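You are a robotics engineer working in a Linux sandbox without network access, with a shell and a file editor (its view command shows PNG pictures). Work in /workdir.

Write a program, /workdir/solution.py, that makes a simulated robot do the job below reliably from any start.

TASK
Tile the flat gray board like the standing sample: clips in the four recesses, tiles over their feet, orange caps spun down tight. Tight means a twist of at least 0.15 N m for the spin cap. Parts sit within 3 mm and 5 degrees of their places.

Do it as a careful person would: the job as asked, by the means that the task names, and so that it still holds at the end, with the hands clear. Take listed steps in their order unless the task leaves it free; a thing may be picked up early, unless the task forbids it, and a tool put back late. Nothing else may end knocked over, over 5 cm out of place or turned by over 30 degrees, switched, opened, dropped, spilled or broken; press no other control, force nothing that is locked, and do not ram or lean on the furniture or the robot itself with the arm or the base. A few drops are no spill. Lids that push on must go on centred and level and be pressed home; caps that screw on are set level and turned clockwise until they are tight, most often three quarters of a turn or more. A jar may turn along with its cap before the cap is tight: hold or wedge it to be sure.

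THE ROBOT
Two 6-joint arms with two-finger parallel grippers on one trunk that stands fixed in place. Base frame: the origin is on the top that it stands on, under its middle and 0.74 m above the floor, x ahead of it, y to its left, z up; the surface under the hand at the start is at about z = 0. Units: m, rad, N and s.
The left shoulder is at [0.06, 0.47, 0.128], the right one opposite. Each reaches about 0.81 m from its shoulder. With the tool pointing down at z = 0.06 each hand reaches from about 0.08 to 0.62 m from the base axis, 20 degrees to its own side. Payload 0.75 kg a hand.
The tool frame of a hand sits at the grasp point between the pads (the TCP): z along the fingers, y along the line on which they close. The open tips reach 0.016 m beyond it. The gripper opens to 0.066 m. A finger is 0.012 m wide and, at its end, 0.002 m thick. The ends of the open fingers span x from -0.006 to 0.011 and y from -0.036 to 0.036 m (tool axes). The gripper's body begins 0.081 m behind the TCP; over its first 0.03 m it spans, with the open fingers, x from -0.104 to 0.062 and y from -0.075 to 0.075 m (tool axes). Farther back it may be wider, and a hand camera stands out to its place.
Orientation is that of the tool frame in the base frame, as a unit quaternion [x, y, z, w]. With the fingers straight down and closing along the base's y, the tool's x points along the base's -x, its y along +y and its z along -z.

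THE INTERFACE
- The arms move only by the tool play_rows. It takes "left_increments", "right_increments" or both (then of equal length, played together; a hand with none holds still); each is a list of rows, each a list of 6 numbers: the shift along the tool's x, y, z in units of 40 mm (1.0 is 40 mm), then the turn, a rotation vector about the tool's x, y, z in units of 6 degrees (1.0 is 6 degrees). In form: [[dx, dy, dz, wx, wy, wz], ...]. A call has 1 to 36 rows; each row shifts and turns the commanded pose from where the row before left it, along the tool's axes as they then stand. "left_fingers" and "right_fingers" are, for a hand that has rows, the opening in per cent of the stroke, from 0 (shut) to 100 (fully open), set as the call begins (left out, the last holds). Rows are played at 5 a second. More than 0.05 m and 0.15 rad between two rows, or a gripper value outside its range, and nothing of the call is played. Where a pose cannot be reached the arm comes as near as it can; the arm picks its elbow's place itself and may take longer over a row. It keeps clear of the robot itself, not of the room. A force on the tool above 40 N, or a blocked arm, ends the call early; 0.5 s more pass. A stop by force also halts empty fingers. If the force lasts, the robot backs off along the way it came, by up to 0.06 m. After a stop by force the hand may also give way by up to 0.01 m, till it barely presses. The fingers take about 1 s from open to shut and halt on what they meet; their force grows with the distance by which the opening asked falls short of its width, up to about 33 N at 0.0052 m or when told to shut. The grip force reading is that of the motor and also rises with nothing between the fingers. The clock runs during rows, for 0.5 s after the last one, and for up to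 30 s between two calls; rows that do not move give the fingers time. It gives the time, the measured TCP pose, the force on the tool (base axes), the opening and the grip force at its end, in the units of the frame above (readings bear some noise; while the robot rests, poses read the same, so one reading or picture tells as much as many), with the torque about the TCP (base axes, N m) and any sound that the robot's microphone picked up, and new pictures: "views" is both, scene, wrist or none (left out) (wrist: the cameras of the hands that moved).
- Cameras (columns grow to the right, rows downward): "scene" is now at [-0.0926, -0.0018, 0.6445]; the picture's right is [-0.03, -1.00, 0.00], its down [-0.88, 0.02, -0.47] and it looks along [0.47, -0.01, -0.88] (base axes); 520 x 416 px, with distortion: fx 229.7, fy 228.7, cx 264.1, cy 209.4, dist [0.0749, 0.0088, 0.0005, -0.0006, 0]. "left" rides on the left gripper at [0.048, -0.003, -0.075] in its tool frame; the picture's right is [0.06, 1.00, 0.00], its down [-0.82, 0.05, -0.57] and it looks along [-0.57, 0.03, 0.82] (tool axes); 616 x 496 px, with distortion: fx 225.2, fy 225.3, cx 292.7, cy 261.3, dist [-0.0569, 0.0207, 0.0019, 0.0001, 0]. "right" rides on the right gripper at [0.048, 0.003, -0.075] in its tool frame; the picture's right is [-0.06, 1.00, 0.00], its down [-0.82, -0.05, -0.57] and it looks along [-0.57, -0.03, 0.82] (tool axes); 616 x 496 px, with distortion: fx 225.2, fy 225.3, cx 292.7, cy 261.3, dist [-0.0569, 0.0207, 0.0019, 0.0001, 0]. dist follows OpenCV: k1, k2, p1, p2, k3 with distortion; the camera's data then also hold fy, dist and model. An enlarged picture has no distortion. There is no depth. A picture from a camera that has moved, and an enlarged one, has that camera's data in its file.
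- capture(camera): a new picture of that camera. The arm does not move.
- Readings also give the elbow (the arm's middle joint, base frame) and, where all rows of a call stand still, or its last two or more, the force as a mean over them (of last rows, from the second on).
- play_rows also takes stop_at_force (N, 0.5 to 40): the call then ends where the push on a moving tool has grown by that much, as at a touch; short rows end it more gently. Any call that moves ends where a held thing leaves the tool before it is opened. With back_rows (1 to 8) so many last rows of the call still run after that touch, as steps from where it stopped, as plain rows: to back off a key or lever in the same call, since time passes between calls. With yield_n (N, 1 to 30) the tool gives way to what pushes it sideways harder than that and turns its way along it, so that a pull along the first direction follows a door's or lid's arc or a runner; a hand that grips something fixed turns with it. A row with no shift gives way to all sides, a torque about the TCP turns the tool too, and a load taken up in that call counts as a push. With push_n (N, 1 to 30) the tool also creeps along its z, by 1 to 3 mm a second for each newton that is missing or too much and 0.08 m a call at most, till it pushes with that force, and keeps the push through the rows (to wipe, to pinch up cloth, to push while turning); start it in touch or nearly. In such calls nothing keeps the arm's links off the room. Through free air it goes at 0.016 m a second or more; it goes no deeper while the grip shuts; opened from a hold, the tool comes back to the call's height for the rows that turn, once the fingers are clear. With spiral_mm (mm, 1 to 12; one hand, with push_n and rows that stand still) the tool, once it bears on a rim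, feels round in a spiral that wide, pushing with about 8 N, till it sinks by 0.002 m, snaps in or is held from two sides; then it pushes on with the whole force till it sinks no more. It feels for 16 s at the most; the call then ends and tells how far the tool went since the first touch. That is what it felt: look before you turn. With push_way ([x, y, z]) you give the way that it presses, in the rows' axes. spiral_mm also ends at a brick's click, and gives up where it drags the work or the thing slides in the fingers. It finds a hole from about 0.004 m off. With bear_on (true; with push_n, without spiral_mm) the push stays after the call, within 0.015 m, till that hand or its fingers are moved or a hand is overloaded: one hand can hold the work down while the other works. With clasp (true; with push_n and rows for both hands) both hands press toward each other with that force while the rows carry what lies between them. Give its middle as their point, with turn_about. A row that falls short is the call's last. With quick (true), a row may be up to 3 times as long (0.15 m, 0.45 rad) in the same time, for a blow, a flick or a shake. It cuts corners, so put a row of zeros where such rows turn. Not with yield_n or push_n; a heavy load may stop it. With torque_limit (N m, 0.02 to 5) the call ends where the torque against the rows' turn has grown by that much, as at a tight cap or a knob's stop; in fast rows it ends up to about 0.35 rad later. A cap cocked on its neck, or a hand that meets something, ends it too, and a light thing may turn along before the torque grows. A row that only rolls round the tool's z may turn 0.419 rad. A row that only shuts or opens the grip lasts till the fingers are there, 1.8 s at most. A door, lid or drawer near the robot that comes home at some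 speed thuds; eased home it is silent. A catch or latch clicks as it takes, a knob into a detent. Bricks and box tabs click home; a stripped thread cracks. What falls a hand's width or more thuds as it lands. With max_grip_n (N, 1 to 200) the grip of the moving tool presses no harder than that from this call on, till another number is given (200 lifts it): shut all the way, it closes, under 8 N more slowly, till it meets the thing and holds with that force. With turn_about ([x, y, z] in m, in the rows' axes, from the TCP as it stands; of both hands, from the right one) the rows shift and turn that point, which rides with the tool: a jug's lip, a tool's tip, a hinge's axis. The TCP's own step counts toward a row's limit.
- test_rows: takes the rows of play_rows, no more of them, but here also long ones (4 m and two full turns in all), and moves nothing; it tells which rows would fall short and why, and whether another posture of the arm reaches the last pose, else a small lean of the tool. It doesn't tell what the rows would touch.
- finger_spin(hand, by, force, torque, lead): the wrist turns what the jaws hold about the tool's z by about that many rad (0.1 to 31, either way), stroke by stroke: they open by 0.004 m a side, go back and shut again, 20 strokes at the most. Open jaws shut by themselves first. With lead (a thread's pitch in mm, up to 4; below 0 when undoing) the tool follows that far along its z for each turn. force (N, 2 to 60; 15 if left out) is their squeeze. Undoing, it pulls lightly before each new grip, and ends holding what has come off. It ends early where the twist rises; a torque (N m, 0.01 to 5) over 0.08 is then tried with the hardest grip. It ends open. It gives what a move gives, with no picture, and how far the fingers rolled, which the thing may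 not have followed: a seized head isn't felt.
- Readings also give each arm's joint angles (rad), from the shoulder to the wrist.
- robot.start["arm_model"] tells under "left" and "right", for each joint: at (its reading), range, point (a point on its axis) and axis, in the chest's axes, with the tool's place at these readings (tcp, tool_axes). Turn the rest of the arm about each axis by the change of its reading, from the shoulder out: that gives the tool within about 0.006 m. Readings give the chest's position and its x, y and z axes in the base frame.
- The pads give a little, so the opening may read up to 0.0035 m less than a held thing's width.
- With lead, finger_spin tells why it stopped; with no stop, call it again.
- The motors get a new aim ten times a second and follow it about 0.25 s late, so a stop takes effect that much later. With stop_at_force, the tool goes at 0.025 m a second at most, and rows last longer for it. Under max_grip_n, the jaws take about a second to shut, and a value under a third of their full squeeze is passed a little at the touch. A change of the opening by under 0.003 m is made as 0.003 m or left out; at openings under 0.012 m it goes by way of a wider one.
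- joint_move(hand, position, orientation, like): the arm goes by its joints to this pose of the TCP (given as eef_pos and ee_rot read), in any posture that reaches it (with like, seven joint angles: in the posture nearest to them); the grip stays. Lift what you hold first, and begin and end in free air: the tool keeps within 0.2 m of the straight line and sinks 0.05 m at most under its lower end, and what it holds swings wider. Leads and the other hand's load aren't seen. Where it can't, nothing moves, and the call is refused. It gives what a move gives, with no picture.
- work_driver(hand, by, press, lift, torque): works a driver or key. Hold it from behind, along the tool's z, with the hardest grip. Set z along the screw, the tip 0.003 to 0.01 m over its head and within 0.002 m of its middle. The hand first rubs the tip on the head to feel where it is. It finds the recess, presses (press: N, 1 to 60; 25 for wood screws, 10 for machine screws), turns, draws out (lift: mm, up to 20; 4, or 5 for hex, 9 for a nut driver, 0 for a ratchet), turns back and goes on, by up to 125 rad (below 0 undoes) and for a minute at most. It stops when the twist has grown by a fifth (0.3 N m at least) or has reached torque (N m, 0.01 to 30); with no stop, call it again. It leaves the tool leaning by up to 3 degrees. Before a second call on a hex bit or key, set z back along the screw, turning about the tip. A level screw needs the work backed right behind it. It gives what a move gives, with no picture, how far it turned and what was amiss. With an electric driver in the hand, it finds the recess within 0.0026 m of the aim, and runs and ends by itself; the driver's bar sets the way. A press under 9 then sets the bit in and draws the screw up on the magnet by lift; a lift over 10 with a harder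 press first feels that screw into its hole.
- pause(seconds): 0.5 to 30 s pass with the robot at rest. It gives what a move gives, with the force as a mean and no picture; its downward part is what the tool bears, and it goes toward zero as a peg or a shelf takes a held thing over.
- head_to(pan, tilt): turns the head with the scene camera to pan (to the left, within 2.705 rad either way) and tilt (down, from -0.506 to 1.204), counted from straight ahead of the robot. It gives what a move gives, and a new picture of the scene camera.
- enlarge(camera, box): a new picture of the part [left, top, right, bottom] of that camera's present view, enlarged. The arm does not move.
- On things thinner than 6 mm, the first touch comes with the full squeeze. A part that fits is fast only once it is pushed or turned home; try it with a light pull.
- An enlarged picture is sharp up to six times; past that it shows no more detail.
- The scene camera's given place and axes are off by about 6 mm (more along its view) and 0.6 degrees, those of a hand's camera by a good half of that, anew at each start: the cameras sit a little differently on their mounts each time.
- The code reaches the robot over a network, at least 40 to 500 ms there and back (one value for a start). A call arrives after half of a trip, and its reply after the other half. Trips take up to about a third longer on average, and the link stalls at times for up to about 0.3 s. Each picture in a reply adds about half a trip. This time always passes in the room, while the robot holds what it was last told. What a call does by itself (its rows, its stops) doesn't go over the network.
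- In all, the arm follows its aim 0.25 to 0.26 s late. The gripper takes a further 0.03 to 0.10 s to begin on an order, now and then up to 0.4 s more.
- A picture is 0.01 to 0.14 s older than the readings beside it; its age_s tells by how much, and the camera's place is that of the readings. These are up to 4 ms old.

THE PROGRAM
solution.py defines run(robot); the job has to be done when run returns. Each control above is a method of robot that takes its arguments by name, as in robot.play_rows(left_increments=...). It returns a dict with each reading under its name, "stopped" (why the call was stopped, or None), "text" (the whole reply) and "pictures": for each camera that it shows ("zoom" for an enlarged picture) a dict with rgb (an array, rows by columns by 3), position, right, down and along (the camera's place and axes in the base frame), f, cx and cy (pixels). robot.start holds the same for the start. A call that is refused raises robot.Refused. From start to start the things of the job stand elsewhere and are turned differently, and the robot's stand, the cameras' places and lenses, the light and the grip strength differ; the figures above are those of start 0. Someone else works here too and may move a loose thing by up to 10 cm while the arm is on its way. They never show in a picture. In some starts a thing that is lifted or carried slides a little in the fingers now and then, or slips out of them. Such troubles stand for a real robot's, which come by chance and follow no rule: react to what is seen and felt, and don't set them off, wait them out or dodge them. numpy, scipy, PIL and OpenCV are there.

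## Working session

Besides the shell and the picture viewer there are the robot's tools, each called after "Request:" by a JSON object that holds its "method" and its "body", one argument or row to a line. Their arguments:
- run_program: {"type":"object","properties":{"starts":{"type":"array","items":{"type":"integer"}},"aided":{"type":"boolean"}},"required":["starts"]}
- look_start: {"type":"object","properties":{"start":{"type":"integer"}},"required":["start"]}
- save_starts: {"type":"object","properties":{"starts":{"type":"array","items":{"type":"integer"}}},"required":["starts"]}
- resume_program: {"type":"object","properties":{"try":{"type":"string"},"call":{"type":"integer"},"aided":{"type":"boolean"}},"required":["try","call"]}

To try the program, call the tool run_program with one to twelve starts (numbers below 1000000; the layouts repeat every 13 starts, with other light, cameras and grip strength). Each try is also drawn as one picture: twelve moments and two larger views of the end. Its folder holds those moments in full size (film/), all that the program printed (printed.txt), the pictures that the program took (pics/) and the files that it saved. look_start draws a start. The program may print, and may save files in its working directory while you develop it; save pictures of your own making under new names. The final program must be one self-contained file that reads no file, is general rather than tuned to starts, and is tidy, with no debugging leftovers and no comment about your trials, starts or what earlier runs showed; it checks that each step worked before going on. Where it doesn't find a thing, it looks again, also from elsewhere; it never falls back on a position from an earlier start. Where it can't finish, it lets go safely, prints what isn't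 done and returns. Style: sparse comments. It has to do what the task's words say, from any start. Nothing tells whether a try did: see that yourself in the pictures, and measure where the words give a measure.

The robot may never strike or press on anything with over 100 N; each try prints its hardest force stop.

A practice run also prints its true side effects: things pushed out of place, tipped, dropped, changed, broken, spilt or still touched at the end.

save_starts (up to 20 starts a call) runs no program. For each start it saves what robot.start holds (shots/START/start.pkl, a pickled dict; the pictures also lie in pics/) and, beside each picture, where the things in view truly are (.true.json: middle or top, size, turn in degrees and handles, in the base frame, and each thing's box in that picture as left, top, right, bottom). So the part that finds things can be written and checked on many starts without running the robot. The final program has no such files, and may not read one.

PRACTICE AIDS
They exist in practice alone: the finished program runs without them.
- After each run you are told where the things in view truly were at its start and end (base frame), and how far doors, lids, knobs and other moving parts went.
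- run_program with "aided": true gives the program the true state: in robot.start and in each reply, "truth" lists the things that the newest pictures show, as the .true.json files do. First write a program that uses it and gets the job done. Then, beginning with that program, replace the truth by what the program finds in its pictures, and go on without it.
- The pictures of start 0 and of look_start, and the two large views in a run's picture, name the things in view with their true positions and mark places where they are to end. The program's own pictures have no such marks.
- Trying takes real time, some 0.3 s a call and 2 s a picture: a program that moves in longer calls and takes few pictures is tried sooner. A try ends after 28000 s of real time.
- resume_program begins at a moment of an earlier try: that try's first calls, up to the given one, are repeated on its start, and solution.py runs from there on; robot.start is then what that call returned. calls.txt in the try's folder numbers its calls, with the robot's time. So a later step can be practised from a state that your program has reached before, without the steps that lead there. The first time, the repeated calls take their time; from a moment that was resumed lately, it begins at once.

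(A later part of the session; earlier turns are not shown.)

```bash
cd /workdir && cat dev/p6.py | head -520
```

```text
# ---------------------------------------------------------------- moving parts

GRIP_WIDTH = {'clip': (0.4 * MM, 13 * MM), 'cap': (20 * MM, 31 * MM)}


class Handler(Planner):
    """Picks parts up and sets them down, checking each step."""

    def lose(self, part, how):
        self.parts.remove(part)
        raise Trouble(f'a {part.kind} part {how}')

    def holds(self, arm, part):
        low, high = GRIP_WIDTH.get(part.kind, (53 * MM, 60 * MM))
        return low < arm.width < high

    def approach(self, arm, part, grip):
        """Brings the open fingers to just above a part, looking where it is on the way down."""
        def look(move, turn, reaches):
            level = np.kron(np.eye(2), part.T[:3, :3])
            fit = self.sight(arm, part, level.T @ doubt(move, turn) @ level, reaches, least=0.45 if part.tipped else 0.6)
            part.T = (fit or self.lose(part, 'is no longer in its place')).T
        arm.opening = grip.opening or OPEN
        arm.shunned.append(part.T @ grip.T)
        self.travel(arm, hover(part.kind, part.T, grip.T))
        look((5, 5, 2), (0.5, 0.5, 8), (6, 4, 2.5, 1.5, 1, 1))
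        top = corners(part.kind, part.T)[:, 2].max()
        arm.glide(up(part.T @ grip.T, min(top - (part.T @ grip.T @ TIP)[2, 3], 0.03) + 10 * MM))
        look((2, 2, 1), (0.5, 0.5, 2), (3, 2, 1.5, 1, 1))

    def grasp(self, arm, part, grip):
        arm.glide(up(part.T @ grip.T, 2 * MM))
        arm.settle(part.T @ grip.T, 1.2 * MM, 1.5 * MM)
        ST(arm, part.T @ grip.T, 'grasp')
        arm.fingers(0)
        if not self.holds(arm, part):
            self.lose(part, 'got away from the fingers')
        part.in_hand, arm.held = inv(arm.tool) @ part.T, part
        part.in_hand[1, 3] = inv(grip.T)[1, 3]

    def pick(self, arm, part, grip):
        self.approach(arm, part, grip)
        self.grasp(arm, part, grip)
        arm.glide(hover(part.kind, part.T, grip.T), within=6 * MM)
        self.check_hold(arm)
        arm.shunned.pop()

    def check_hold(self, arm):
        """Measures anew how the part sits in the fingers."""
        part = arm.held
        turn = (2, 2, 0.1) if part.kind == 'cap' else (2.5, 0.4, 1)
        pads = inv(part.in_hand) @ TIP @ shift(z=-5 * MM)
        slips = [pads @ pose(ry(a * DEG), (0, 0, z * MM)) @ inv(pads) for a in (0, 7, -7, 15, -15, 25, -25) for z in (0, 5)]
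        prior = doubt(2, turn, pads[:3, 3])
        fit = self.holds(arm, part) and self.sight(arm, part, prior, (4, 2.5, 1.5, 1, 1), tries=slips, least=0.45)
        if fit:
            part.in_hand = inv(arm.tool) @ fit.T
        elif not (part.tipped and self.holds(arm, part)):
            raise Trouble(f'a {part.kind} part slipped')

    def lengthwise(self, kind, T):
        """Refines a tile's place along its length by both its ends, as the head sees them."""
        view = self.scene_zoom(apply(T, box(-0.04, 0.04, -0.135, 0.135, 0, 0.01)))
        fit = Fit([view], end_marks(kind), T, doubt((0.01, 3, 0.01), 0.01), (4, 2.5, 1.5, 1.5))
        LOG('lengthwise', unnudge(inv(T) @ fit.T) * U, 'y %.2f' % (fit.T[1, 3] * 1000), 'share %.2f n %d' % (fit.share, fit.count), view=view, fit=fit)
        return fit.T if fit.count > 34 else T

    def carry(self, arm, place, height):
        """Takes the held part to this height over a place."""
        self.travel(arm, hover(arm.held.kind, place, inv(arm.held.in_hand)))
        arm.glide(up(place @ inv(arm.held.in_hand), height))
        self.check_hold(arm)

    def align(self, arm, place, near, high=3 * MM):
        in_hand = arm.held.in_hand
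        arm.settle(place @ inv(in_hand), near, high, in_hand[:3, 3])
        ST(arm, place @ inv(in_hand), 'aligned', in_hand[:3, 3])
        if apart(arm.tool @ in_hand, place) > 3 * MM:
            raise Trouble(f'the {arm.hand} hand cannot line a part up')

    def sink(self, arm, place):
        in_hand = arm.held.in_hand
        gap = arm.sink(place @ inv(in_hand), in_hand[:3, 3])
        ST(arm, place @ inv(in_hand), 'sunk', in_hand[:3, 3])
        return gap

    def release(self, arm, opening):
        part = arm.held
        part.T = arm.tool @ part.in_hand
        arm.fingers(opening)
        part.in_hand = arm.held = None
        arm.glide(up(arm.tool, CARRY - part.T[2, 3]), within=8 * MM)

    def set_down(self, arm, place, opening):
        part = arm.held
        self.travel(arm, hover(part.kind, place, inv(part.in_hand)))
        with contextlib.suppress(Trouble):
            self.check_hold(arm)
        arm.glide(up(place @ inv(part.in_hand), 12 * MM))
        self.sink(arm, place)
        self.release(arm, opening)
        part.T = lying(part.T, place[2, 3])

    def drag(self, arm, part, press, place):
        """Draws a part along by pressing the shut fingers on its top."""
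        self.approach(arm, part, press)
        start = part.T @ press.T
        arm.fingers(0)
        arm.sink(up(start, -MM), TIP[:3, 3])
        ST(arm, start, 'on top')
        goal = shift(*(place - part.T)[:2, 3]) @ start
        lead = arm.aim - arm.joints_for(arm.tool)
        arm.play([lead + arm.joints_for(up(T, -7 * MM)) for T in [start] + between(start, goal, 4 * MM)])
        ST(arm, goal, 'dragged')
        arm.glide(up(arm.tool, CARRY), within=8 * MM)
        self.parts.remove(part)

    def put_aside(self, arm):
        """Sets the held part down beside the board; one that was tipped over is left to drop onto its foot."""
        part = arm.held
        arm.glide(up(arm.tool, CARRY - lowest(part.kind, arm.tool @ part.in_hand)), within=8 * MM)
        grip = Grip(inv(part.in_hand), min(arm.width + 20 * MM, OPEN), 0, False)
        rest, tipped = at_rest(part.kind, grip.T), part.tipped
        spots = sorted((s for s in self.spots(part) if not s[0][2, 3]), key=lambda s: apart(s[0], arm.tool) - 8 * min(s[1], 0.04))
        ways = (way for T, _ in spots
                for way in self.options(part, [P @ rest for P in turns(part.kind, T)], [(arm, grip)]) if way[0] < 3)
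        place = next((way[3] for way in ways), part.T)
        LOG('aside', part.kind, place[:3, 3] * 1000, 'tilt', round(tilt_of(place) / DEG))
        self.set_down(arm, place, grip.opening)
        if tipped or tilt_of(place) > 3 * DEG:
            self.parts.remove(part)

    def clear_away(self, parts):
        """Moves one of these parts onto the open bench, or draws a tile to where the fingers get round it."""
        tiles = sorted((p for p in parts if p.kind in TILE_LENGTH), key=lambda p: -p.T[2, 3])
        for part in tiles or parts:
            for _, arm, grip, _ in self.options(part, [part.T], self.holds_on(part)):
                LOG('clear', part.kind, part.T[:3, 3] * 1000, 'tilt', round(tilt_of(part.T) / DEG), arm.hand, 'tool tilt', 180 - round(tilt_of(part.T @ grip.T) / DEG))
                self.pick(arm, part, grip)
                return self.put_aside(arm)
        for part in tiles:
            way = self.way_out(part)
            if way:
                LOG('drag', part.kind, part.T[:3, 3] * 1000, way[3][:3, 3] * 1000)
                return self.drag(way[1], part, *way[2:])
        raise Trouble(f'no hand can get at a {(tiles or parts)[0].kind} part')

    def loose(self, kind):
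        """The parts of a kind that are still to be used; if none is known, the hands look over the bench too."""
        for arm in self.arms:
            if all(p.done for p in self.parts if p.kind == kind):
                self.hunt(self.hand_views(arm))
        parts = [p for p in self.parts if p.kind == kind and not p.done]
        if not parts:
            raise Trouble(f'a {kind} part is not to be found')
        return parts

    def fetch(self, kind, goal):
        """Ends with a part of this kind in a hand that can fit it at the goal."""
        for hop in range(6):
            loose = sorted(self.loose(kind), key=lambda p: apart(p.T, goal))
            upright = [p for p in loose if not p.tipped]
            direct = sorted(((way, p) for p in upright for way in [self.direct(p, goal)] if way), key=lambda m: m[0][0])
            relays = ((way, p) for p in upright for way in [self.relay(p, goal)] if way)
            easy = [m for m in direct if m[0][0] < 6 or hop > 1]
            way, part = next(itertools.chain(easy, relays, direct), (None, None))
            if way is None:
                self.clear_away([p for p in loose if p.tipped] or loose)
                self.find_missing()
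                continue
            _, arm, grip, place = way
            LOG('fetch', kind, part.T[:3, 3] * 1000, arm.hand, 'direct' if any(way is m[0] for m in direct) else 'relay', place[:3, 3] * 1000, 'lean %.0f' % (np.arcsin(grip.T[2, 0]) / DEG), 'y %.0f' % ((grip.T @ TIP)[1, 3] * 1000), 'cost %.1f' % way[0])
            self.pick(arm, part, grip)
            if any(way is m[0] for m in direct):
                return arm, part, grip, place
            self.set_down(arm, place, grip.opening)
        raise Trouble(f'no {kind} part can be brought to its place')


# ---------------------------------------------------------------- the job

FLOOR = BOARD_TOP - RECESS_DEPTH
STEM_TOP, THREAD_START, PITCH, STROKE = FLOOR + CLIP_H, 38 * MM, 3 * MM, 4.8
TIGHT, FIRM = 0.15, 0.29  # N m; the second leaves room for the wrist's own friction in the reading
CAP_OPENING, ROLL = 40 * MM, np.eye(6)[5]
Step = collections.namedtuple('Step', 'layer action kind x y')
SEARCH = np.array([(0, 0), (0, 0), (1, 0), (-1, 0), (0, 1), (0, -1), (0, 0)]) * 0.9 * MM


class Job(Handler):
    """The steps of the job, their order and what to do when one goes wrong."""

    def __init__(self, robot):
        super().__init__(robot)
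        self.steps, self.faults, self.mended = [], [], 0

    def seat_clip(self, kind, x, y):
        arm, part, grip, place = self.fetch(kind, shift(x + 0.3 * MM * np.sign(x), y, FLOOR + 0.6 * MM))
        self.carry(arm, place, 10 * MM)
        for dx, dy in SEARCH:
            self.align(arm, shift(dx, dy, 6.5 * MM) @ place, 0.6 * MM)
            if self.sink(arm, shift(dx, dy) @ place) < 1.3 * MM:
                break
            self.check_hold(arm)
        self.release(arm, grip.opening)
        part.T = place
        fit = self.sight(arm, part, doubt(2, (4, 4, 3)), (2.5, 1.5, 1, 1), seated_marks)
        TRUTH(self, arm, part.kind, fit.T if fit else place)
        part.T = (fit or self.lose(part, 'is not where it was put')).T
        if apart(part.T, place) > 2.5 * MM or part.T[2, 3] > FLOOR + 2.4 * MM or tilt_of(part.T) > 3 * DEG:
            raise Trouble('a clip did not sit down in its recess')
        part.T = lying(part.T, FLOOR)
        return part

    def lower_tile(self, arm, grip, place, middle):
        """Lays the held tile at a place, then slides it along its length till its middle is at y = middle."""
        part = arm.held
        self.align(arm, up(place, 10 * MM), 1.0 * MM)
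        self.check_hold(arm)
        part.in_hand = inv(arm.tool) @ self.lengthwise(part.kind, arm.tool @ part.in_hand)
        TRUTH(self, arm, part.kind, arm.tool @ part.in_hand)
        self.align(arm, up(place, 9 * MM), 0.7 * MM)
        self.sink(arm, place)
        place = shift(y=middle - place[1, 3]) @ place
        for left in range(4, -1, -1):
            self.release(arm, OPEN)
            self.measure_tile(arm, part)
            if abs(part.T[1, 3] - middle) < (0.8 if left > 2 else 1.3) * MM and abs(wrap(yaw_of(part.T), np.pi)) < 2 * DEG:
                return
            if left:
                arm.glide(up(part.T @ grip.T, 18 * MM))
                self.grasp(arm, part, grip)
                self.align(arm, place, (0.8 * MM, 0.35 * MM), 2 * MM)
        raise Trouble(f'a {part.kind} tile does not lie true')

    def measure_tile(self, arm, part):
        part.T = lying(part.T, BOARD_TOP)
        marks = tile_marks(part.kind, crowded=abs(part.T[0, 3]) > JOINT_X)
        fit = self.sight(arm, part, doubt((2, 2, 0.3), (0.3, 0.3, 2)), (4, 2.5, 1.5, 1, 1), marks, least=0.35)
        part.T = self.lengthwise(part.kind, lying((fit or self.lose(part, 'is not where it was put')).T, BOARD_TOP))
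        TRUTH(self, arm, part.kind, part.T)

    def lay_half(self, kind, _, y):
        stems = [p.T[0, 3] for p in self.parts if p.kind == 'clip' and p.T[1, 3] * y > 0]
        arm, part, grip, place = self.fetch(kind, shift(np.mean(stems), y, BOARD_TOP))
        entry = STEM_TOP - BOARD_TOP
        self.carry(arm, place, entry + 8 * MM)
        for dx, _ in SEARCH[:4]:
            self.align(arm, shift(dx, 0, entry + 4.5 * MM) @ place, (0.6 * MM, 1.5 * MM))
            if self.sink(arm, shift(dx, 0, entry - 6 * MM) @ place) < 3 * MM:
                break
            self.check_hold(arm)
        else:
            raise Trouble(f'the {kind} tile does not go between the stems')
        self.lower_tile(arm, grip, place, y + 0.4 * MM * np.sign(y))
        return part

    def lay_long(self, kind, x, _):
        side = np.sign(x)
        edge = max(side * p.T[0, 3] for p in self.parts if p.done and p.kind in TILE_LENGTH and abs(p.T[0, 3]) < 0.03)
        arm, part, grip, place = self.fetch(kind, shift(x + side * (edge + 11 * MM), 0, BOARD_TOP))
        self.carry(arm, place, 14 * MM)
        self.lower_tile(arm, grip, place, 0)
        self.close_joint(part)
        return part

    def creep(self, tile):
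        """How far a long tile lies outward of its place, as the head sees it with the hands out of the way."""
        self.park_both()
        view = self.scene_zoom(surroundings(tile.kind, tile.T))
        view = view.without([hull for p in self.parts if p.kind not in TILE_LENGTH for hull in p.hulls()])
        fit = Fit([view], end_marks(tile.kind, 70), tile.T, resting(3, 2), (5, 3.5, 2.5, 1.5, 1.5), 5)
        LOG('creep', fit.T[:2, 3] * 1000, 'yaw %.1f share %.2f n %d' % (wrap(yaw_of(fit.T), np.pi) / DEG, fit.share, fit.count), view=view if fit.share < 0.8 else None, fit=fit)
        if fit.share < 0.5:
            raise Trouble(f'a {tile.kind} tile is not where it was put')
        tile.T = lying(fit.T, BOARD_TOP)
        return abs(tile.T[0, 3]) - ROW_PITCH

    def close_joint(self, tile):
        for _ in range(3):
            if self.creep(tile) < 0.8 * MM:
                return
            self.push_in(tile)
        if self.creep(tile) > 2 * MM:
            raise Trouble(f'a {tile.kind} tile does not go up to the stems')

    def push_in(self, part):
        """Slides a long tile up to the stems with one finger; the hand leans so that the other clears the tiles."""
        side = np.sign(part.T[0, 3])
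        start, end = (shift(side * (x + TILE_W / 2), part.T[1, 3], BOARD_TOP + 3.5 * MM)
                      for x in (abs(part.T[0, 3]) + 4 * MM, ROW_PITCH - 0.8 * MM))
        hands = [(arm, Grip(pose(ry(side * 11 * DEG)) @ hand_at(-side * OPEN / 2, y, 0, yaw * DEG, lean * DEG), OPEN,
                            abs(lean) / 6 + abs(y) / 0.01 + apart(arm.tool, part.T) / 0.1, False))
                 for arm in self.arms for yaw in (90, -90) for lean in LEANS for y in (0, 0.02, -0.02)]
        ways = self.options(part, [start], hands)
        if not ways:
            raise Trouble('no hand can push a long tile into place')
        _, arm, grip, _ = ways[0]
        hand, arm.opening = grip.T, OPEN
        tip = apply(inv(hand), (0, (hand @ TIP)[1, 3], 0))
        self.travel(arm, hover(part.kind, start, hand))
        arm.glide(up(start @ hand, 0.016))
        arm.settle(up(start @ hand, 0.012), 1.5 * MM, 5 * MM, tip)
        arm.settle(start @ hand, 2 * MM, 1.5 * MM, tip)
        ST(arm, start @ hand, 'beside', tip)
        arm.glide(shift(side * MM) @ end @ hand, 3 * MM)
        ST(arm, end @ hand, 'pushed', tip)
        for _ in range(5):
            move, turn = arm.miss(end @ hand, tip)
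            if side * move[0] < 0.7 * MM:
                break
            arm.trim(move * [0.8, 0.5, abs(move[2]) > 1.5 * MM], turn, tip)
            ST(arm, end @ hand, 'pushed', tip)
        arm.glide(shift(side * 6 * MM, 0, 2 * MM) @ arm.tool)
        arm.glide(up(arm.tool, 0.05))
        part.T = flat(side * ROW_PITCH, part.T[1, 3], BOARD_TOP, round(yaw_of(part.T) / np.pi) * np.pi)

    def mount_cap(self, clip):
        arm, part, grip, place = self.fetch('cap', shift(*clip.T[:2, 3], THREAD_START))
        entry = STEM_TOP - THREAD_START
        self.carry(arm, drawn_back(place @ grip.T, PEEK) @ inv(grip.T), entry + 12 * MM)
        view = arm.view(apply(clip.T, box(-0.015, 0.015, -0.015, 0.015, CLIP_H, CLIP_H)))
        view = view.without([apply(arm.tool @ part.in_hand, s) for s in solids('cap')], 6)
        fit = Fit([view], stem_marks, clip.T, doubt((2, 2, 0.1), (0.05, 0.05, 2)), (2.5, 1.5, 1, 0.6, 0.6))
        LOG('stem', unnudge(inv(clip.T) @ fit.T) * U, fit.share, fit.count, view=view, fit=fit)
        TRUTH(self, arm, 'clip', fit.T)
        if fit.count > 22:
            clip.T = lying(fit.T, FLOOR)
        place = shift(*(clip.T - place)[:2, 3]) @ place
        arm.glide(up(place @ inv(part.in_hand), entry + 9 * MM), 8 * MM)
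        for dy, dx in SEARCH:
            self.align(arm, shift(dx, dy, entry + 5 * MM) @ place, (1.0 * MM, 0.5 * MM), 3.5 * MM)
            if self.sink(arm, shift(dx, dy, entry - 7 * MM) @ place) < 3 * MM:
                break
            self.check_hold(arm)
        else:
            raise Trouble('a cap does not go over its stem')
        self.align(arm, up(place, 7 * MM), 1.0 * MM, 5 * MM)
        self.sink(arm, up(place, MM))
        self.release(arm, grip.opening)
        return part

    def spin(self, cap, angles, stop_above=-1.0):
        """Turns a cap stroke by stroke till it is tight or has come down to a height; tells whether it is tight."""
        arm = min(self.arms, key=lambda a: apart(a.shoulder, cap.T))
        clip, tight = self.nearest('clip', cap.T), False
        arm.opening = CAP_OPENING
        self.travel(arm, arm.upright(lying(clip.T, CARRY), -angles[0] / 2))
        for angle in angles:
            arm.play([np.r_[arm.aim[:5], a] for a in np.linspace(arm.aim[5], -angle / 2, 5)[1:]], 0.41)
            self.measure_cap(arm, cap)
            if cap.T[2, 3] < TILE_TOP + stop_above:
                break
            arm.settle(arm.upright(lying(clip.T, cap.T[2, 3] + 13 * MM), -angle / 2), 0.7 * MM, 3 * MM, ROLL_AXIS)
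            ST(arm, arm.upright(lying(clip.T, cap.T[2, 3] + 13 * MM), -angle / 2), 'ready', ROLL_AXIS)
            tight = self.stroke(arm, max(cap.T[2, 3] - TILE_TOP - MM, 0), angle)
            if tight:
                break
        arm.glide(up(arm.tool, CARRY - apply(arm.tool, ROLL_AXIS)[2]))
        self.measure_cap(arm, cap)
        ALL(self, arm)
        return tight

    def stroke(self, arm, gap, angle):
        """Grips a cap and rolls the wrist along its thread, pressing only while the cap is well above the tiles."""
        arm.fingers(0)
        down = (arm.joints_for(up(arm.tool, -MM)) - arm.q) / MM
        press = 2 * MM * (gap > 4 * MM)
        aims = [arm.aim + ROLL * a + down * (np.clip(a * 2.5, 0, 1) * press + min(a / (2 * np.pi) * PITCH, gap))
                for a in np.linspace(0, angle, 36)[1:]]
        stopped = arm.play(aims, torque_limit=TIGHT) if angle > 0 else arm.play(aims)
        ST(arm, None, 'turned', ROLL_AXIS); LOG('        ', arm.q[5], arm.reply[arm.hand + '_torque'])
        tight = stopped and self.bears_twist(arm)
        arm.opening = CAP_OPENING
        arm.play([arm.aim - down * press * (not stopped)] * 2)
        arm.anchor()
        return tight

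    def measure_cap(self, arm, cap):
        fit = self.sight(arm, cap, doubt((1.5, 1.5, 2), (1.5, 1.5, 0.1)), (3, 2, 1, 1))
        cap.T = fit.T if fit else cap.T
        TRUTH(self, arm, 'cap', cap.T)

    @staticmethod
    def bears_twist(arm):
        """Leans on the held cap a little at a time, till it bears well over the twist that counts as tight."""
        felt = [0.0, arm.twist]
        while min(felt[-2:]) < FIRM and len(felt) < 30 and arm.q[5] < HIGHEST[5]:
            arm.play([arm.aim + ROLL * np.clip((FIRM + 0.04 - arm.twist) / 5, 0.015, 0.06) * (arm.twist < FIRM + 0.03)] * 2)
            felt.append(arm.twist)
        LOG('        twist', felt)
        return max(map(min, itertools.pairwise(felt))) > FIRM - 0.03

    def nearest(self, kind, T):
        return min((p for p in self.parts if p.kind == kind), key=lambda p: apart(p.T, T))

    def long_tiles(self):
        return {np.sign(p.done.x): p for p in self.parts if p.done and p.done.layer == 2}

    def cap_on(self, x, y):
        return next((p for p in self.parts if p.kind == 'cap' and apart(p.T, shift(x, y)) < 5 * MM
                     and tilt_of(p.T) < 8 * DEG and p.T[2, 3] < STEM_TOP - 8 * MM), None)

    def cap_clip(self, _, x, y):
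        """Mounts a cap and spins it nearly down, shuts the joint if that has opened it, then tightens the cap."""
        cap = self.cap_on(x, y) or self.mount_cap(self.nearest('clip', shift(x, y)))
        tight = self.spin(cap, [STROKE] * 9, stop_above=2.5 * MM)
        if not tight and not any(p.done and p.kind == 'cap' and p.done.x == x for p in self.parts):
            self.close_joint(self.long_tiles()[np.sign(x)])
        if not (tight or self.spin(cap, [STROKE] * 4)) or cap.T[2, 3] > TILE_TOP + 3 * MM:
            raise Trouble('a cap did not spin down tight')
        return cap

    def mend_joints(self):
        """Where a long tile has crept out under its caps, eases them off and pushes it back; they are then due again."""
        for side, tile in self.long_tiles().items():
            if self.creep(tile) > (1.8 + 0.25 * self.mended) * MM and self.mended < 5:
                LOG('EASE OFF'); print('ease off')
                self.mended += 1
                for cap in [p for p in self.parts if p.kind == 'cap' and p.done and p.done.x * side > 0]:
                    cap.done = None
                    self.spin(cap, [-2.2])
                self.close_joint(tile)

    def in_place(self, view, part):
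        """Whether a view shows a fitted part where it belongs; None if too much of it is covered."""
        step = part.done
        before = [p for p in self.parts if p is not part and (p.kind not in TILE_LENGTH or not p.done)
                  and not (part.kind == 'cap' and p.kind == 'clip')]
        view = view.without([hull for p in before for hull in p.hulls()])
        if overlap(view, part.kind, part.T)[1] < 0.45:
            return None
        tiles = [hull for p in self.parts if p.kind in TILE_LENGTH for hull in p.hulls()]
        marks = {'clip': standing_marks(tiles), 'cap': cap_marks}.get(part.kind) or tile_marks(part.kind, crowded=True)
        fit = Fit([view], marks, part.T, doubt((2, 2, 0.3), (0.2, 0.2, 2)), (3, 2, 1.5, 1.5), 5)
        LOG('inspect', part.kind, fit.T[:2, 3] * 1000, 'yaw %.1f share %.2f n %d' % (wrap(yaw_of(fit.T), np.pi) / DEG, fit.share, fit.count), view=view if fit.share < 0.8 else None, fit=fit)
        return fit.share > 0.6 and apart(fit.T, shift(step.x, step.y)) < 2.8 * MM

    def inspect(self):
        """Looks over what is built, closely where in doubt. What has shifted is done again, with all that lies over it."""
        self.find_missing()
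        self.park_both()
        view = self.scene_zoom(box(-0.11, 0.11, -0.135, 0.135, BOARD_TOP, STEM_TOP))
        clamped = any(self.cap_on(*r) for r in RECESSES)
        self.faults = []
        for part in sorted((p for p in self.parts if p.done), key=lambda p: -p.done.layer):
            if part.done is None or self.in_place(view, part) in (True, None):
                continue
            if any(self.in_place(arm.view(surroundings(part.kind, part.T)), part) for arm in self.look_over(part.T)):
                continue
            LOG('DISPLACED', part.kind); print('displaced', part.kind)
            if clamped:
                self.faults.append(part.done)
                continue
            self.parts.remove(part)
            for other in self.parts:
                if other.done and other.done.layer > part.done.layer:
                    other.done = None
            self.find_missing()

    def let_go(self):
        """Frees the hands and lifts them clear."""
        for arm in self.arms:
            if arm.held and self.holds(arm, arm.held):
                with contextlib.suppress(Trouble):
                    self.put_aside(arm)
            if arm.held:
                self.parts.remove(arm.held)
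                arm.held = None
            with contextlib.suppress(Trouble):
                if arm.tool[2, 3] < 0.13 or arm.width < arm.opening - 5 * MM or not arm.opening:
                    arm.fingers(max(arm.opening, min(arm.width + 12 * MM, OPEN)))
                    arm.glide(up(arm.tool, max(0.13 - arm.tool[2, 3], 0)))

    def prepare(self):
        """Finds the board, reads the sample and gets to know the arms, unless that is done."""
        if not self.steps:
            self.locate_board()
            self.steps = [Step(0, 'seat_clip', 'clip', *r) for r in sorted(RECESSES, key=lambda r: -r[1])]
            self.steps += [Step(1, 'lay_half', self.read_sample(0, y), 0, y) for y in (HALF_Y, -HALF_Y)]
            self.steps += [Step(2, 'lay_long', self.read_sample(x, 0), x, 0) for x in (ROW_PITCH, -ROW_PITCH)]
            self.steps += [Step(3, 'cap_clip', 'cap', *r) for r in sorted(RECESSES, key=lambda r: -r[0] * r[1])]
            self.wanted = {step.kind for step in self.steps}
            self.search(self.head_views())
        for arm in self.arms:
            if len(arm.sightings) < 4:
                self.calibrate(arm)

    def left_to_do(self):
        return [step for step in self.steps if not any(p.done == step for p in self.parts)]

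    def advance(self, step):
        """Does a step, or first takes off the board what does not belong there; tells whether to look all over again."""
        mounted = [self.cap_on(*r) for r in RECESSES]
        strays = [p for p in self.parts if not p.done and p.on_board and p not in mounted]
        if strays:
            self.clear_away(strays)
            return True
        getattr(self, step.action)(step.kind, step.x, step.y).done = step
        if step.kind == 'cap':
            self.mend_joints()
        return all(other.layer != step.layer for other in self.left_to_do())

    def work(self):
        """Goes through the steps; gives the trouble that made it stop short, if any."""
        failures, unsure = collections.Counter(), True
        for _ in range(70):
            checkpoint(self)
            try:
                self.prepare()
                if unsure:
                    self.inspect()
                if not self.left_to_do():
                    return None
                LOG('STEP', *self.left_to_do()[0])
                unsure = self.advance(self.left_to_do()[0])
            except Trouble as trouble:
                LOG('TROUBLE', trouble); print('c%d' % self.robot.calls, *[s.action for s in self.left_to_do()[:1]], trouble)
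```

```bash
cd /workdir && sed -n 520,560p dev/p6.py; cat dev/p1.py; cat dev/p3.py
```

```text
                LOG('TROUBLE', trouble); print('c%d' % self.robot.calls, *[s.action for s in self.left_to_do()[:1]], trouble)
                checkpoint(self)
                self.let_go()
                step, unsure = next(iter(self.left_to_do()), None), True
                failures[step] += 1
                if failures[step] > 6:
                    return trouble
        return 'too many steps had to be done over'

    def finish(self, trouble):
        """Takes the hands away and tells what is not done."""
        for arm in self.arms:
            with contextlib.suppress(Trouble):
                self.park(arm)
        if trouble:
            print(f'Stopped, since {trouble}.')
        if not self.steps:
            print('Not done: the whole job.')
        for label, steps in (('Not done', self.left_to_do()), ('Seems out of place', self.faults)):
            for step in steps:
                print(f'{label}: the {step.kind} part at ({step.x / MM:.0f}, {step.y / MM:.0f}) mm from the middle of the board.')
"""Tiles the board like the sample: clips, then tiles, then caps.

Places are kept in the board's frame: origin on the bench under the board's middle,
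x away from the robot, y to its left. Units are m and rad.
"""
import collections
import contextlib
import copy
import itertools

import cv2
import numpy as np
from scipy.optimize import least_squares
from scipy.spatial.transform import Rotation

MM, DEG = 0.001, np.pi / 180
SIDE = {'left': 1, 'right': -1}


class Trouble(Exception):
    """A step did not work out."""


# ---------------------------------------------------------------- geometry

def rot(v):
    return cv2.Rodrigues(np.array(v, float))[0]


def rz(a):
    return rot([0, 0, a])


def ry(a):
    return rot([0, a, 0])


def rotvec(R):
    return Rotation.from_matrix(R).as_rotvec()


def pose(R=np.eye(3), p=(0, 0, 0)):
    T = np.eye(4)
    T[:3, :3], T[:3, 3] = R, p
    return T


def shift(x=0, y=0, z=0):
    return pose(p=(x, y, z))


def up(T, height):
    return shift(z=height) @ T


def flat(x, y, z, yaw=0):
    return pose(rz(yaw), (x, y, z))


def nudge(v):
    return pose(rot(v[3:6]), v[:3])


def unnudge(T):
    return np.r_[T[:3, 3], rotvec(T[:3, :3])]


def inv(T):
    return pose(T[:3, :3].T, -T[:3, :3].T @ T[:3, 3])


def apply(T, P):
    return np.asarray(P) @ T[:3, :3].T + T[:3, 3]


def yaw_of(T):
    return np.arctan2(-T[0, 1], T[1, 1])


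def tilt_of(T):
    return np.arccos(np.clip(T[2, 2], -1, 1))


def lying(T, z):
    return flat(*T[:2, 3], z, yaw_of(T))


def wrap(a, period=2 * np.pi):
    return (a + period / 2) % period - period / 2


def apart(A, B):
    return np.linalg.norm(A[:2, 3] - B[:2, 3])


def box(x0, x1, y0, y1, z0, z1):
    return np.array(list(itertools.product((x0, x1), (y0, y1), (z0, z1))), float)


def ring(radius, z, n=24):
    a = np.arange(n) * 2 * np.pi / n
    return np.column_stack([radius * np.cos(a), radius * np.sin(a), np.full(n, z)])


DOWN = pose(np.diag([-1.0, 1, -1]))


# ---------------------------------------------------------------- keeping clear

TIP = shift(3 * MM, 0, 16 * MM)
ROLL_AXIS = np.array([0, 0, TIP[2, 3]])
OPEN = 66 * MM


def block(T, x, y, z, radius=0.0):
    """An obstacle: a box with these bounds in the frame T, grown sideways by a radius."""
    bounds = np.array([x, y, z], float)
    return inv(T @ pose(p=bounds.mean(1))), np.ptp(bounds, axis=1) / 2, radius, apply(T, box(*bounds.ravel()))[:, 2].max()


def blocks_of(kind, T):
    if kind == 'cap':
        return [block(T, (0, 0), (0, 0), (0, 5 * MM), 18 * MM), block(T, (0, 0), (0, 0), (0, CAP_H), 14 * MM)]
    return [block(T, *zip(s.min(0), s.max(0))) for s in solids(kind)]


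def stacked(blocks, above=-1.0):
    return [np.array(column) for column in zip(*(b for b in blocks if b[3] > above))]


def clearance(blocks, P):
    frames, half, radius, _ = blocks
    Q = abs(P @ frames[:, :3, :3].transpose(0, 2, 1) + frames[:, None, :3, 3]) - half[:, None]
    Q = np.maximum(Q, 0)
    return np.hypot(np.maximum(np.hypot(Q[..., 0], Q[..., 1]) - radius[:, None], 0), Q[..., 2]).min()


def lattice(low, high, step):
    """Points on the faces of a box."""
    axes = [np.linspace(a, b, int(np.ceil(abs(b - a) / step)) + 1) for a, b in zip(low, high)]
    P = np.array(list(itertools.product(*axes)))
    return P[(np.isclose(P, low) | np.isclose(P, high)).any(1)]


FINGER = np.vstack([lattice((-2 - 0.42 * h, 0, 16 - h), (9 + 0.15 * h, 2 + 0.62 * h, 16 - h), 5 + h / 6)
                    for h in (0, 4, 8, 13, 19, 26, 34, 44, 58)]) * MM
BODY = np.vstack([lattice((-104, -75, -131), (62, 75, -81), 26), box(30, 62, -22, 22, -60, -60),
                  ring(50, -170, 8), ring(50, -220, 8)]) * MM


def finger_points(width):
    P = FINGER + [0, width / 2, 0]
    return np.vstack([P, P * [1, -1, 1]])


def part_points(kind):
    if kind == 'cap':
        return np.vstack(solids(kind) + [ring(9 * MM, 0, 8)])
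    return np.vstack([lattice(s.min(0), s.max(0), 10 * MM) for s in solids(kind)])


def body_clear(blocks, tool):
    P = apply(tool, BODY)
    return min(clearance(blocks, P), P[:, 2].min()) > 12 * MM


def hand_clear(blocks, tool, width, margin):
    return clearance(blocks, apply(tool, finger_points(width))) > margin and body_clear(blocks, tool)


# ---------------------------------------------------------------- the arms

UPPER_ARM, FOREARM, HAND, ELBOW_SET = np.hypot(0.0595, 0.3), 0.3, 0.1997, np.arctan2(0.0595, 0.3)
LOWEST = np.array([-2.9, -1.7, ELBOW_SET + 0.36, -2.9, 0.25, -2.85])
HIGHEST = np.array([2.9, 1.15, 2.56, 2.9, 2.1, 2.85])
FRICTION = np.array([0.002, 0.011, 0.007, 0.002, 0.003, 0.002])
SLACK = np.array([0.001, 0.008, 0.004, 0.002, 0.002, 0.002])
EASE = np.array([0.003, 0.0015, 0.012, 0.015, 0.015, 0.05])


def forward(q):
    """The tool's pose in the shoulder's frame at these joint angles."""
    return (pose(rz(q[0]) @ ry(q[1])) @ pose(ry(q[2]), (0.0595, 0, 0.3))
            @ pose(rz(q[3]) @ ry(q[4]) @ rz(q[5]), (0, 0, FOREARM)) @ shift(z=HAND))


def joints(T):
    x, y, z = T[:3, 3] - HAND * T[:3, 2]
    bend = np.arccos(np.clip((x * x + y * y + z * z - UPPER_ARM ** 2 - FOREARM ** 2) / (2 * UPPER_ARM * FOREARM), -1, 1))
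    swing = np.arctan2(y, x)
    lift = np.arctan2(np.hypot(x, y), z) - np.arctan2(FOREARM * np.sin(bend), UPPER_ARM + FOREARM * np.cos(bend))
    M = (rz(swing) @ ry(lift + bend)).T @ T[:3, :3]
    return np.array([swing, lift - ELBOW_SET, bend + ELBOW_SET, np.arctan2(M[1, 2], M[0, 2]),
                     np.arccos(np.clip(M[2, 2], -1, 1)), np.arctan2(M[2, 1], -M[2, 0])])


def between(A, B, step, turn=0.12):
    """Poses on the straight way from A to B, without A."""
    v = rotvec(A[:3, :3].T @ B[:3, :3])
    count = int(max(1, np.ceil(np.linalg.norm(B[:3, 3] - A[:3, 3]) / step), np.ceil(np.linalg.norm(v) / turn)))
    return [pose(A[:3, :3] @ rot(v * k), A[:3, 3] + (B[:3, 3] - A[:3, 3]) * k) for k in np.arange(1, count + 1) / count]


def hand_at(x, y, z, yaw, lean=0.0):
    """The tool's pose with its fingertips at a point, leaning about the line on which they close."""
    return flat(x, y, z + 6 * MM * abs(np.sin(lean)), yaw) @ DOWN @ pose(ry(lean)) @ inv(TIP)


class Arm:
    """One arm, with a model that turns what its motors read into true poses in the board's frame."""

    SPREAD = np.repeat([8 * MM, 0.015, 0.025, 0.06, 1.5 * MM, 0.007], 3)

    def __init__(self, robot, hand):
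        self.robot, self.hand = robot, hand
        self.mounting = shift(0.06, 0.47 * SIDE[hand], 0.128)
        self.shoulder = self.mounting
        self.errors, self.sightings = np.zeros(18), []
        self.gains, self.held, self.opening, self.shunned = 1.0, None, OPEN, []
        self.note(robot.start)
        self.aim, self.sag, self.adrift = self.q, np.zeros(6), False
        self.lens = View(robot.start['pictures'][hand])
        self.mount = inv(self.mounting @ forward(self.q)) @ self.lens.T

    def note(self, reply):
        R = Rotation.from_quat(reply[self.hand + '_ee_rot']).as_matrix()
        self.q = joints(inv(self.mounting) @ pose(R, reply[self.hand + '_eef_pos']))
        self.width, self.force = reply[self.hand + '_gripper_width'], np.array(reply[self.hand + '_ft_force'])
        self.twist = reply[self.hand + '_torque'][2]
        self.reply = reply

    def ask(self, control, **arguments):
        try:
            self.note(control(**arguments))
        except self.robot.Refused as refusal:
            raise Trouble(f'the robot refused a move: {refusal}') from None
        return self.reply

    def model(self, q, errors):
        return self.shoulder @ nudge(errors[:6]) @ forward(q + errors[6:12]) @ nudge(errors[12:])

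    @property
    def tool(self):
        return self.model(self.q, self.errors)

    def joints_for(self, T):
        e = self.errors
        return joints(inv(self.shoulder @ nudge(e[:6])) @ T @ inv(nudge(e[12:]))) - e[6:12]

    def reaches(self, T, spare=0.0):
        q = self.joints_for(T)
        return (q > LOWEST + spare).all() and (q < HIGHEST - spare).all()

    def upright(self, spot, roll):
        """The pose with the fingers straight down on a spot and the wrist's last joint at this angle."""
        T = shift(*spot[:3, 3]) @ DOWN @ shift(*-ROLL_AXIS)
        return T @ flat(0, 0, 0, roll - self.joints_for(T)[5])

    def learn(self, fit):
        """Refits the model, given where the board appeared to be in a view taken with this hand."""
        self.sightings.append((self.q, inv(fit.T) @ self.tool))

        def residuals(x):
            errors = x * self.SPREAD
            return np.concatenate([x] + [unnudge(inv(seen) @ self.model(q, errors)) / np.repeat([0.3 * MM, 0.1 * DEG], 3)
                                         for q, seen in self.sightings])
        self.errors = least_squares(residuals, self.errors / self.SPREAD).x * self.SPREAD

    def play(self, aims, turn=0.145, **options):
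        """Sends the motors through these joint angles; tells whether a stop that was asked for ended it."""
        poses = [forward(self.aim)]
        for q in aims:
            poses += between(poses[-1], forward(q), 45 * MM, turn)
        rows = [(unnudge(inv(A) @ B) / np.repeat([40 * MM, 6 * DEG], 3)).tolist() for A, B in zip(poses, poses[1:])]
        for first in range(0, len(rows), 36):
            reply = self.ask(self.robot.play_rows, **options, **{self.hand + '_increments': rows[first:first + 36],
                                                                 self.hand + '_fingers': 100 * self.opening / OPEN})
            if reply['stopped'] or 'out of reach' in reply['text']:
                self.aim, self.adrift = self.q, True
                if 'torque_limit' in options and 'torque' in (reply['stopped'] or ''):
                    return True
                raise Trouble(reply['stopped'] or f'a place is out of the {self.hand} arm\'s reach')
        self.aim = aims[-1]
        if not self.touching:
            self.sag = np.clip(self.sag, self.aim - self.q - FRICTION, self.aim - self.q + FRICTION)
        return False

    def anchor(self):
        """After a stop the motors' aim is known only roughly; in free air this sets it anew."""
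        if self.adrift:
            self.aim, T = self.q, self.mounting @ forward(self.q)
            self.sag, self.adrift = np.zeros(6), False
            with contextlib.suppress(Trouble):
                self.ask(self.robot.joint_move, hand=self.hand, position=T[:3, 3].tolist(),
                         orientation=Rotation.from_matrix(T[:3, :3]).as_quat().tolist())

    @property
    def touching(self):
        return self.force[2] > 4.5

    def led(self, lead, step):
        """The lead that the soft joints need to make this step, given the one that they have."""
        return np.clip(lead + step, np.minimum(self.sag - FRICTION, lead), np.maximum(self.sag + FRICTION, lead))

    def follow(self, poses):
        lead, aims = self.aim - self.q, []
        for before, goal in itertools.pairwise([self.q] + [self.joints_for(T) for T in poses]):
            if abs(goal - before).max() > 1 or goal[2] < ELBOW_SET + 0.1:
                raise Trouble(f'the {self.hand} arm cannot go that way')
            lead = self.led(lead, 3 * (goal - before))
            aims.append(goal + lead)
        self.play(aims)

    def glide(self, T, step=15 * MM, within=np.inf):
        for _ in range(3):
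            self.follow(between(self.tool, T, step))
            if np.linalg.norm(self.miss(T)[0]) < within:
                break

    def miss(self, T, point=TIP[:3, 3]):
        """How far a point of the tool is from where the pose T would have it, and by what turn."""
        return apply(self.tool, point) - apply(T, point), rotvec(self.tool[:3, :3] @ T[:3, :3].T)

    def trim(self, move, turn, point):
        """Takes out a small miss, mostly with the light joints, since the shoulder sticks."""
        weights = 1 / np.r_[0.3 * MM, 0.3 * MM, 0.6 * MM, 0.8 * DEG, 0.8 * DEG, 0.15 * DEG]
        J = np.column_stack([np.concatenate(self.miss(self.model(self.q - d, self.errors), point))
                             for d in np.eye(6) * 1e-4]) / 1e-4 * weights[:, None]
        step = -np.linalg.solve(J.T @ J + np.diag(EASE ** -2), J.T @ (np.r_[move, turn] * weights))
        step = np.clip(step, -0.03, 0.03) * (abs(step) > 0.0015)
        lead = self.aim - self.q
        if not step[1] and not self.touching:
            lead[1] = self.sag[1]
        self.play([self.q + lead + step + np.sign(step) * SLACK * (step * (lead - self.sag) < 0)])

    def settle(self, T, near, high, point=TIP[:3, 3], tries=7):
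        """Trims the pose till a point of the tool is near enough, sideways and in height."""
        limits = np.r_[np.broadcast_to(near, 2), high]
        for left in range(tries, -1, -1):
            move, turn = self.miss(T, point)
            good = (abs(move) < limits).all() and (abs(turn) < np.array([1.2, 1.2, 0.5]) * DEG).all()
            if good or not left:
                return good
            if abs(move[2]) > high + 3 * MM or abs(turn[:2]).max() > 1.5 * DEG:
                self.glide(T, 8 * MM)
            else:
                self.trim(move * (abs(move) > limits * [0.5, 0.5, 1]), turn, point)

    def sink(self, T, point, tries=6):
        """Goes straight down to a pose or till it touches; gives the height that was left."""
        for left in range(tries, -1, -1):
            move, turn = self.miss(T, point)
            if move[2] < 0.6 * MM or self.touching or not left:
                return move[2]
            if move[2] > 3.5 * MM and left > tries - 3:
                self.glide(up(T, min(move[2] / 5, 2 * MM)), 6 * MM)
            else:
                self.trim(move * (abs(move) > 0.4 * MM), turn, point)

    def fingers(self, opening, **options):
        self.opening = opening
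        self.play([self.aim] * 2, **options)

    def view(self, around=None):
        """A picture from the hand's camera; enlarged to hold the points `around`, if given."""
        if around is None:
            self.play([self.aim], views='wrist')
            picture = self.reply['pictures'][self.hand]
        else:
            picture = enlarged(self.robot, self.hand, self.lens.moved(self.tool @ self.mount), around, 130)
        view = View(picture, self.gains).moved(self.tool @ self.mount)
        return view.without([apply(self.tool, s) for s in finger_solids(self.width)], int(view.f[0] / 75))


def enlarged(robot, camera, wide, P, least):
    uv = wide.project(P)
    size = np.minimum(wide.size * max((np.ptp(uv, axis=0) / wide.size).max(), least / wide.size[0]), wide.size)
    corner = np.clip((uv.min(0) + uv.max(0) - size) / 2, 0, wide.size - size)
    return robot.enlarge(camera=camera, box=np.r_[corner, corner + size].astype(int).tolist())['pictures']['zoom']


def route(arm, goal, blocks):
    """Poses that take the hand to the goal, swinging round the shoulder; None if no way is clear."""
    def polar(T):
        T = inv(arm.shoulder) @ T
        x, y, z = T[:3, 3] - HAND * T[:3, 2]
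        swing, yaw = np.arctan2(y, x), yaw_of(T)
        return np.r_[swing, np.hypot(x, y), z, wrap(yaw - swing), rotvec(DOWN[:3, :3] @ rz(-yaw) @ T[:3, :3])]

    def placed(c):
        R = rz(c[0] + c[3]) @ DOWN[:3, :3] @ rot(c[4:])
        return arm.shoulder @ pose(R, (c[1] * np.cos(c[0]), c[1] * np.sin(c[0]), c[2])) @ shift(z=HAND)

    def leg(a, b):
        d = b - a
        count = int(np.ceil(max(np.linalg.norm([d[0] * max(a[1], b[1]), d[1], d[2]]) / 0.026,
                                (abs(d[0] + d[3]) + np.linalg.norm(d[4:])) / 0.125, 1e-6)))
        return [placed(a + d * k / count) for k in range(1, count + 1)]
    points = np.vstack([finger_points(arm.opening), BODY] + ([arm.held.points()] if arm.held else []))
    first, last = polar(arm.tool), polar(goal)
    margin = min(12 * MM, *(0.7 * clearance(blocks, apply(T, points)) for T in (arm.tool, goal)))
    ways = [[first, last]]
    for rise, limits in itertools.product((0, 0.04, 0.1), ((0, 0.6), (0, 0.5), (0.28, 0.43), (0.3, 0.36), (0.25, 0.28))):
        top = max(first[2], last[2]) + rise
        via = [np.r_[c[0], min(np.clip(c[1], *limits), np.sqrt(0.585 ** 2 - top ** 2)), top, c[3:]] for c in (first, last)]
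        ways += [[first, via[0], via[1], last], [first, via[0], np.r_[via[0][:3], via[1][3:]], via[1], last],
                 [first, via[0], np.r_[via[1][:3], via[0][3:]], via[1], last]]
    for way in ways:
        poses = [T for a, b in itertools.pairwise(way) for T in leg(a, b)]
        if all(clearance(blocks, apply(T, points)) > margin and (arm.reaches(T, -0.1) or apart(T, goal) < 0.02)
               for T in poses):
            return poses
    return None
```

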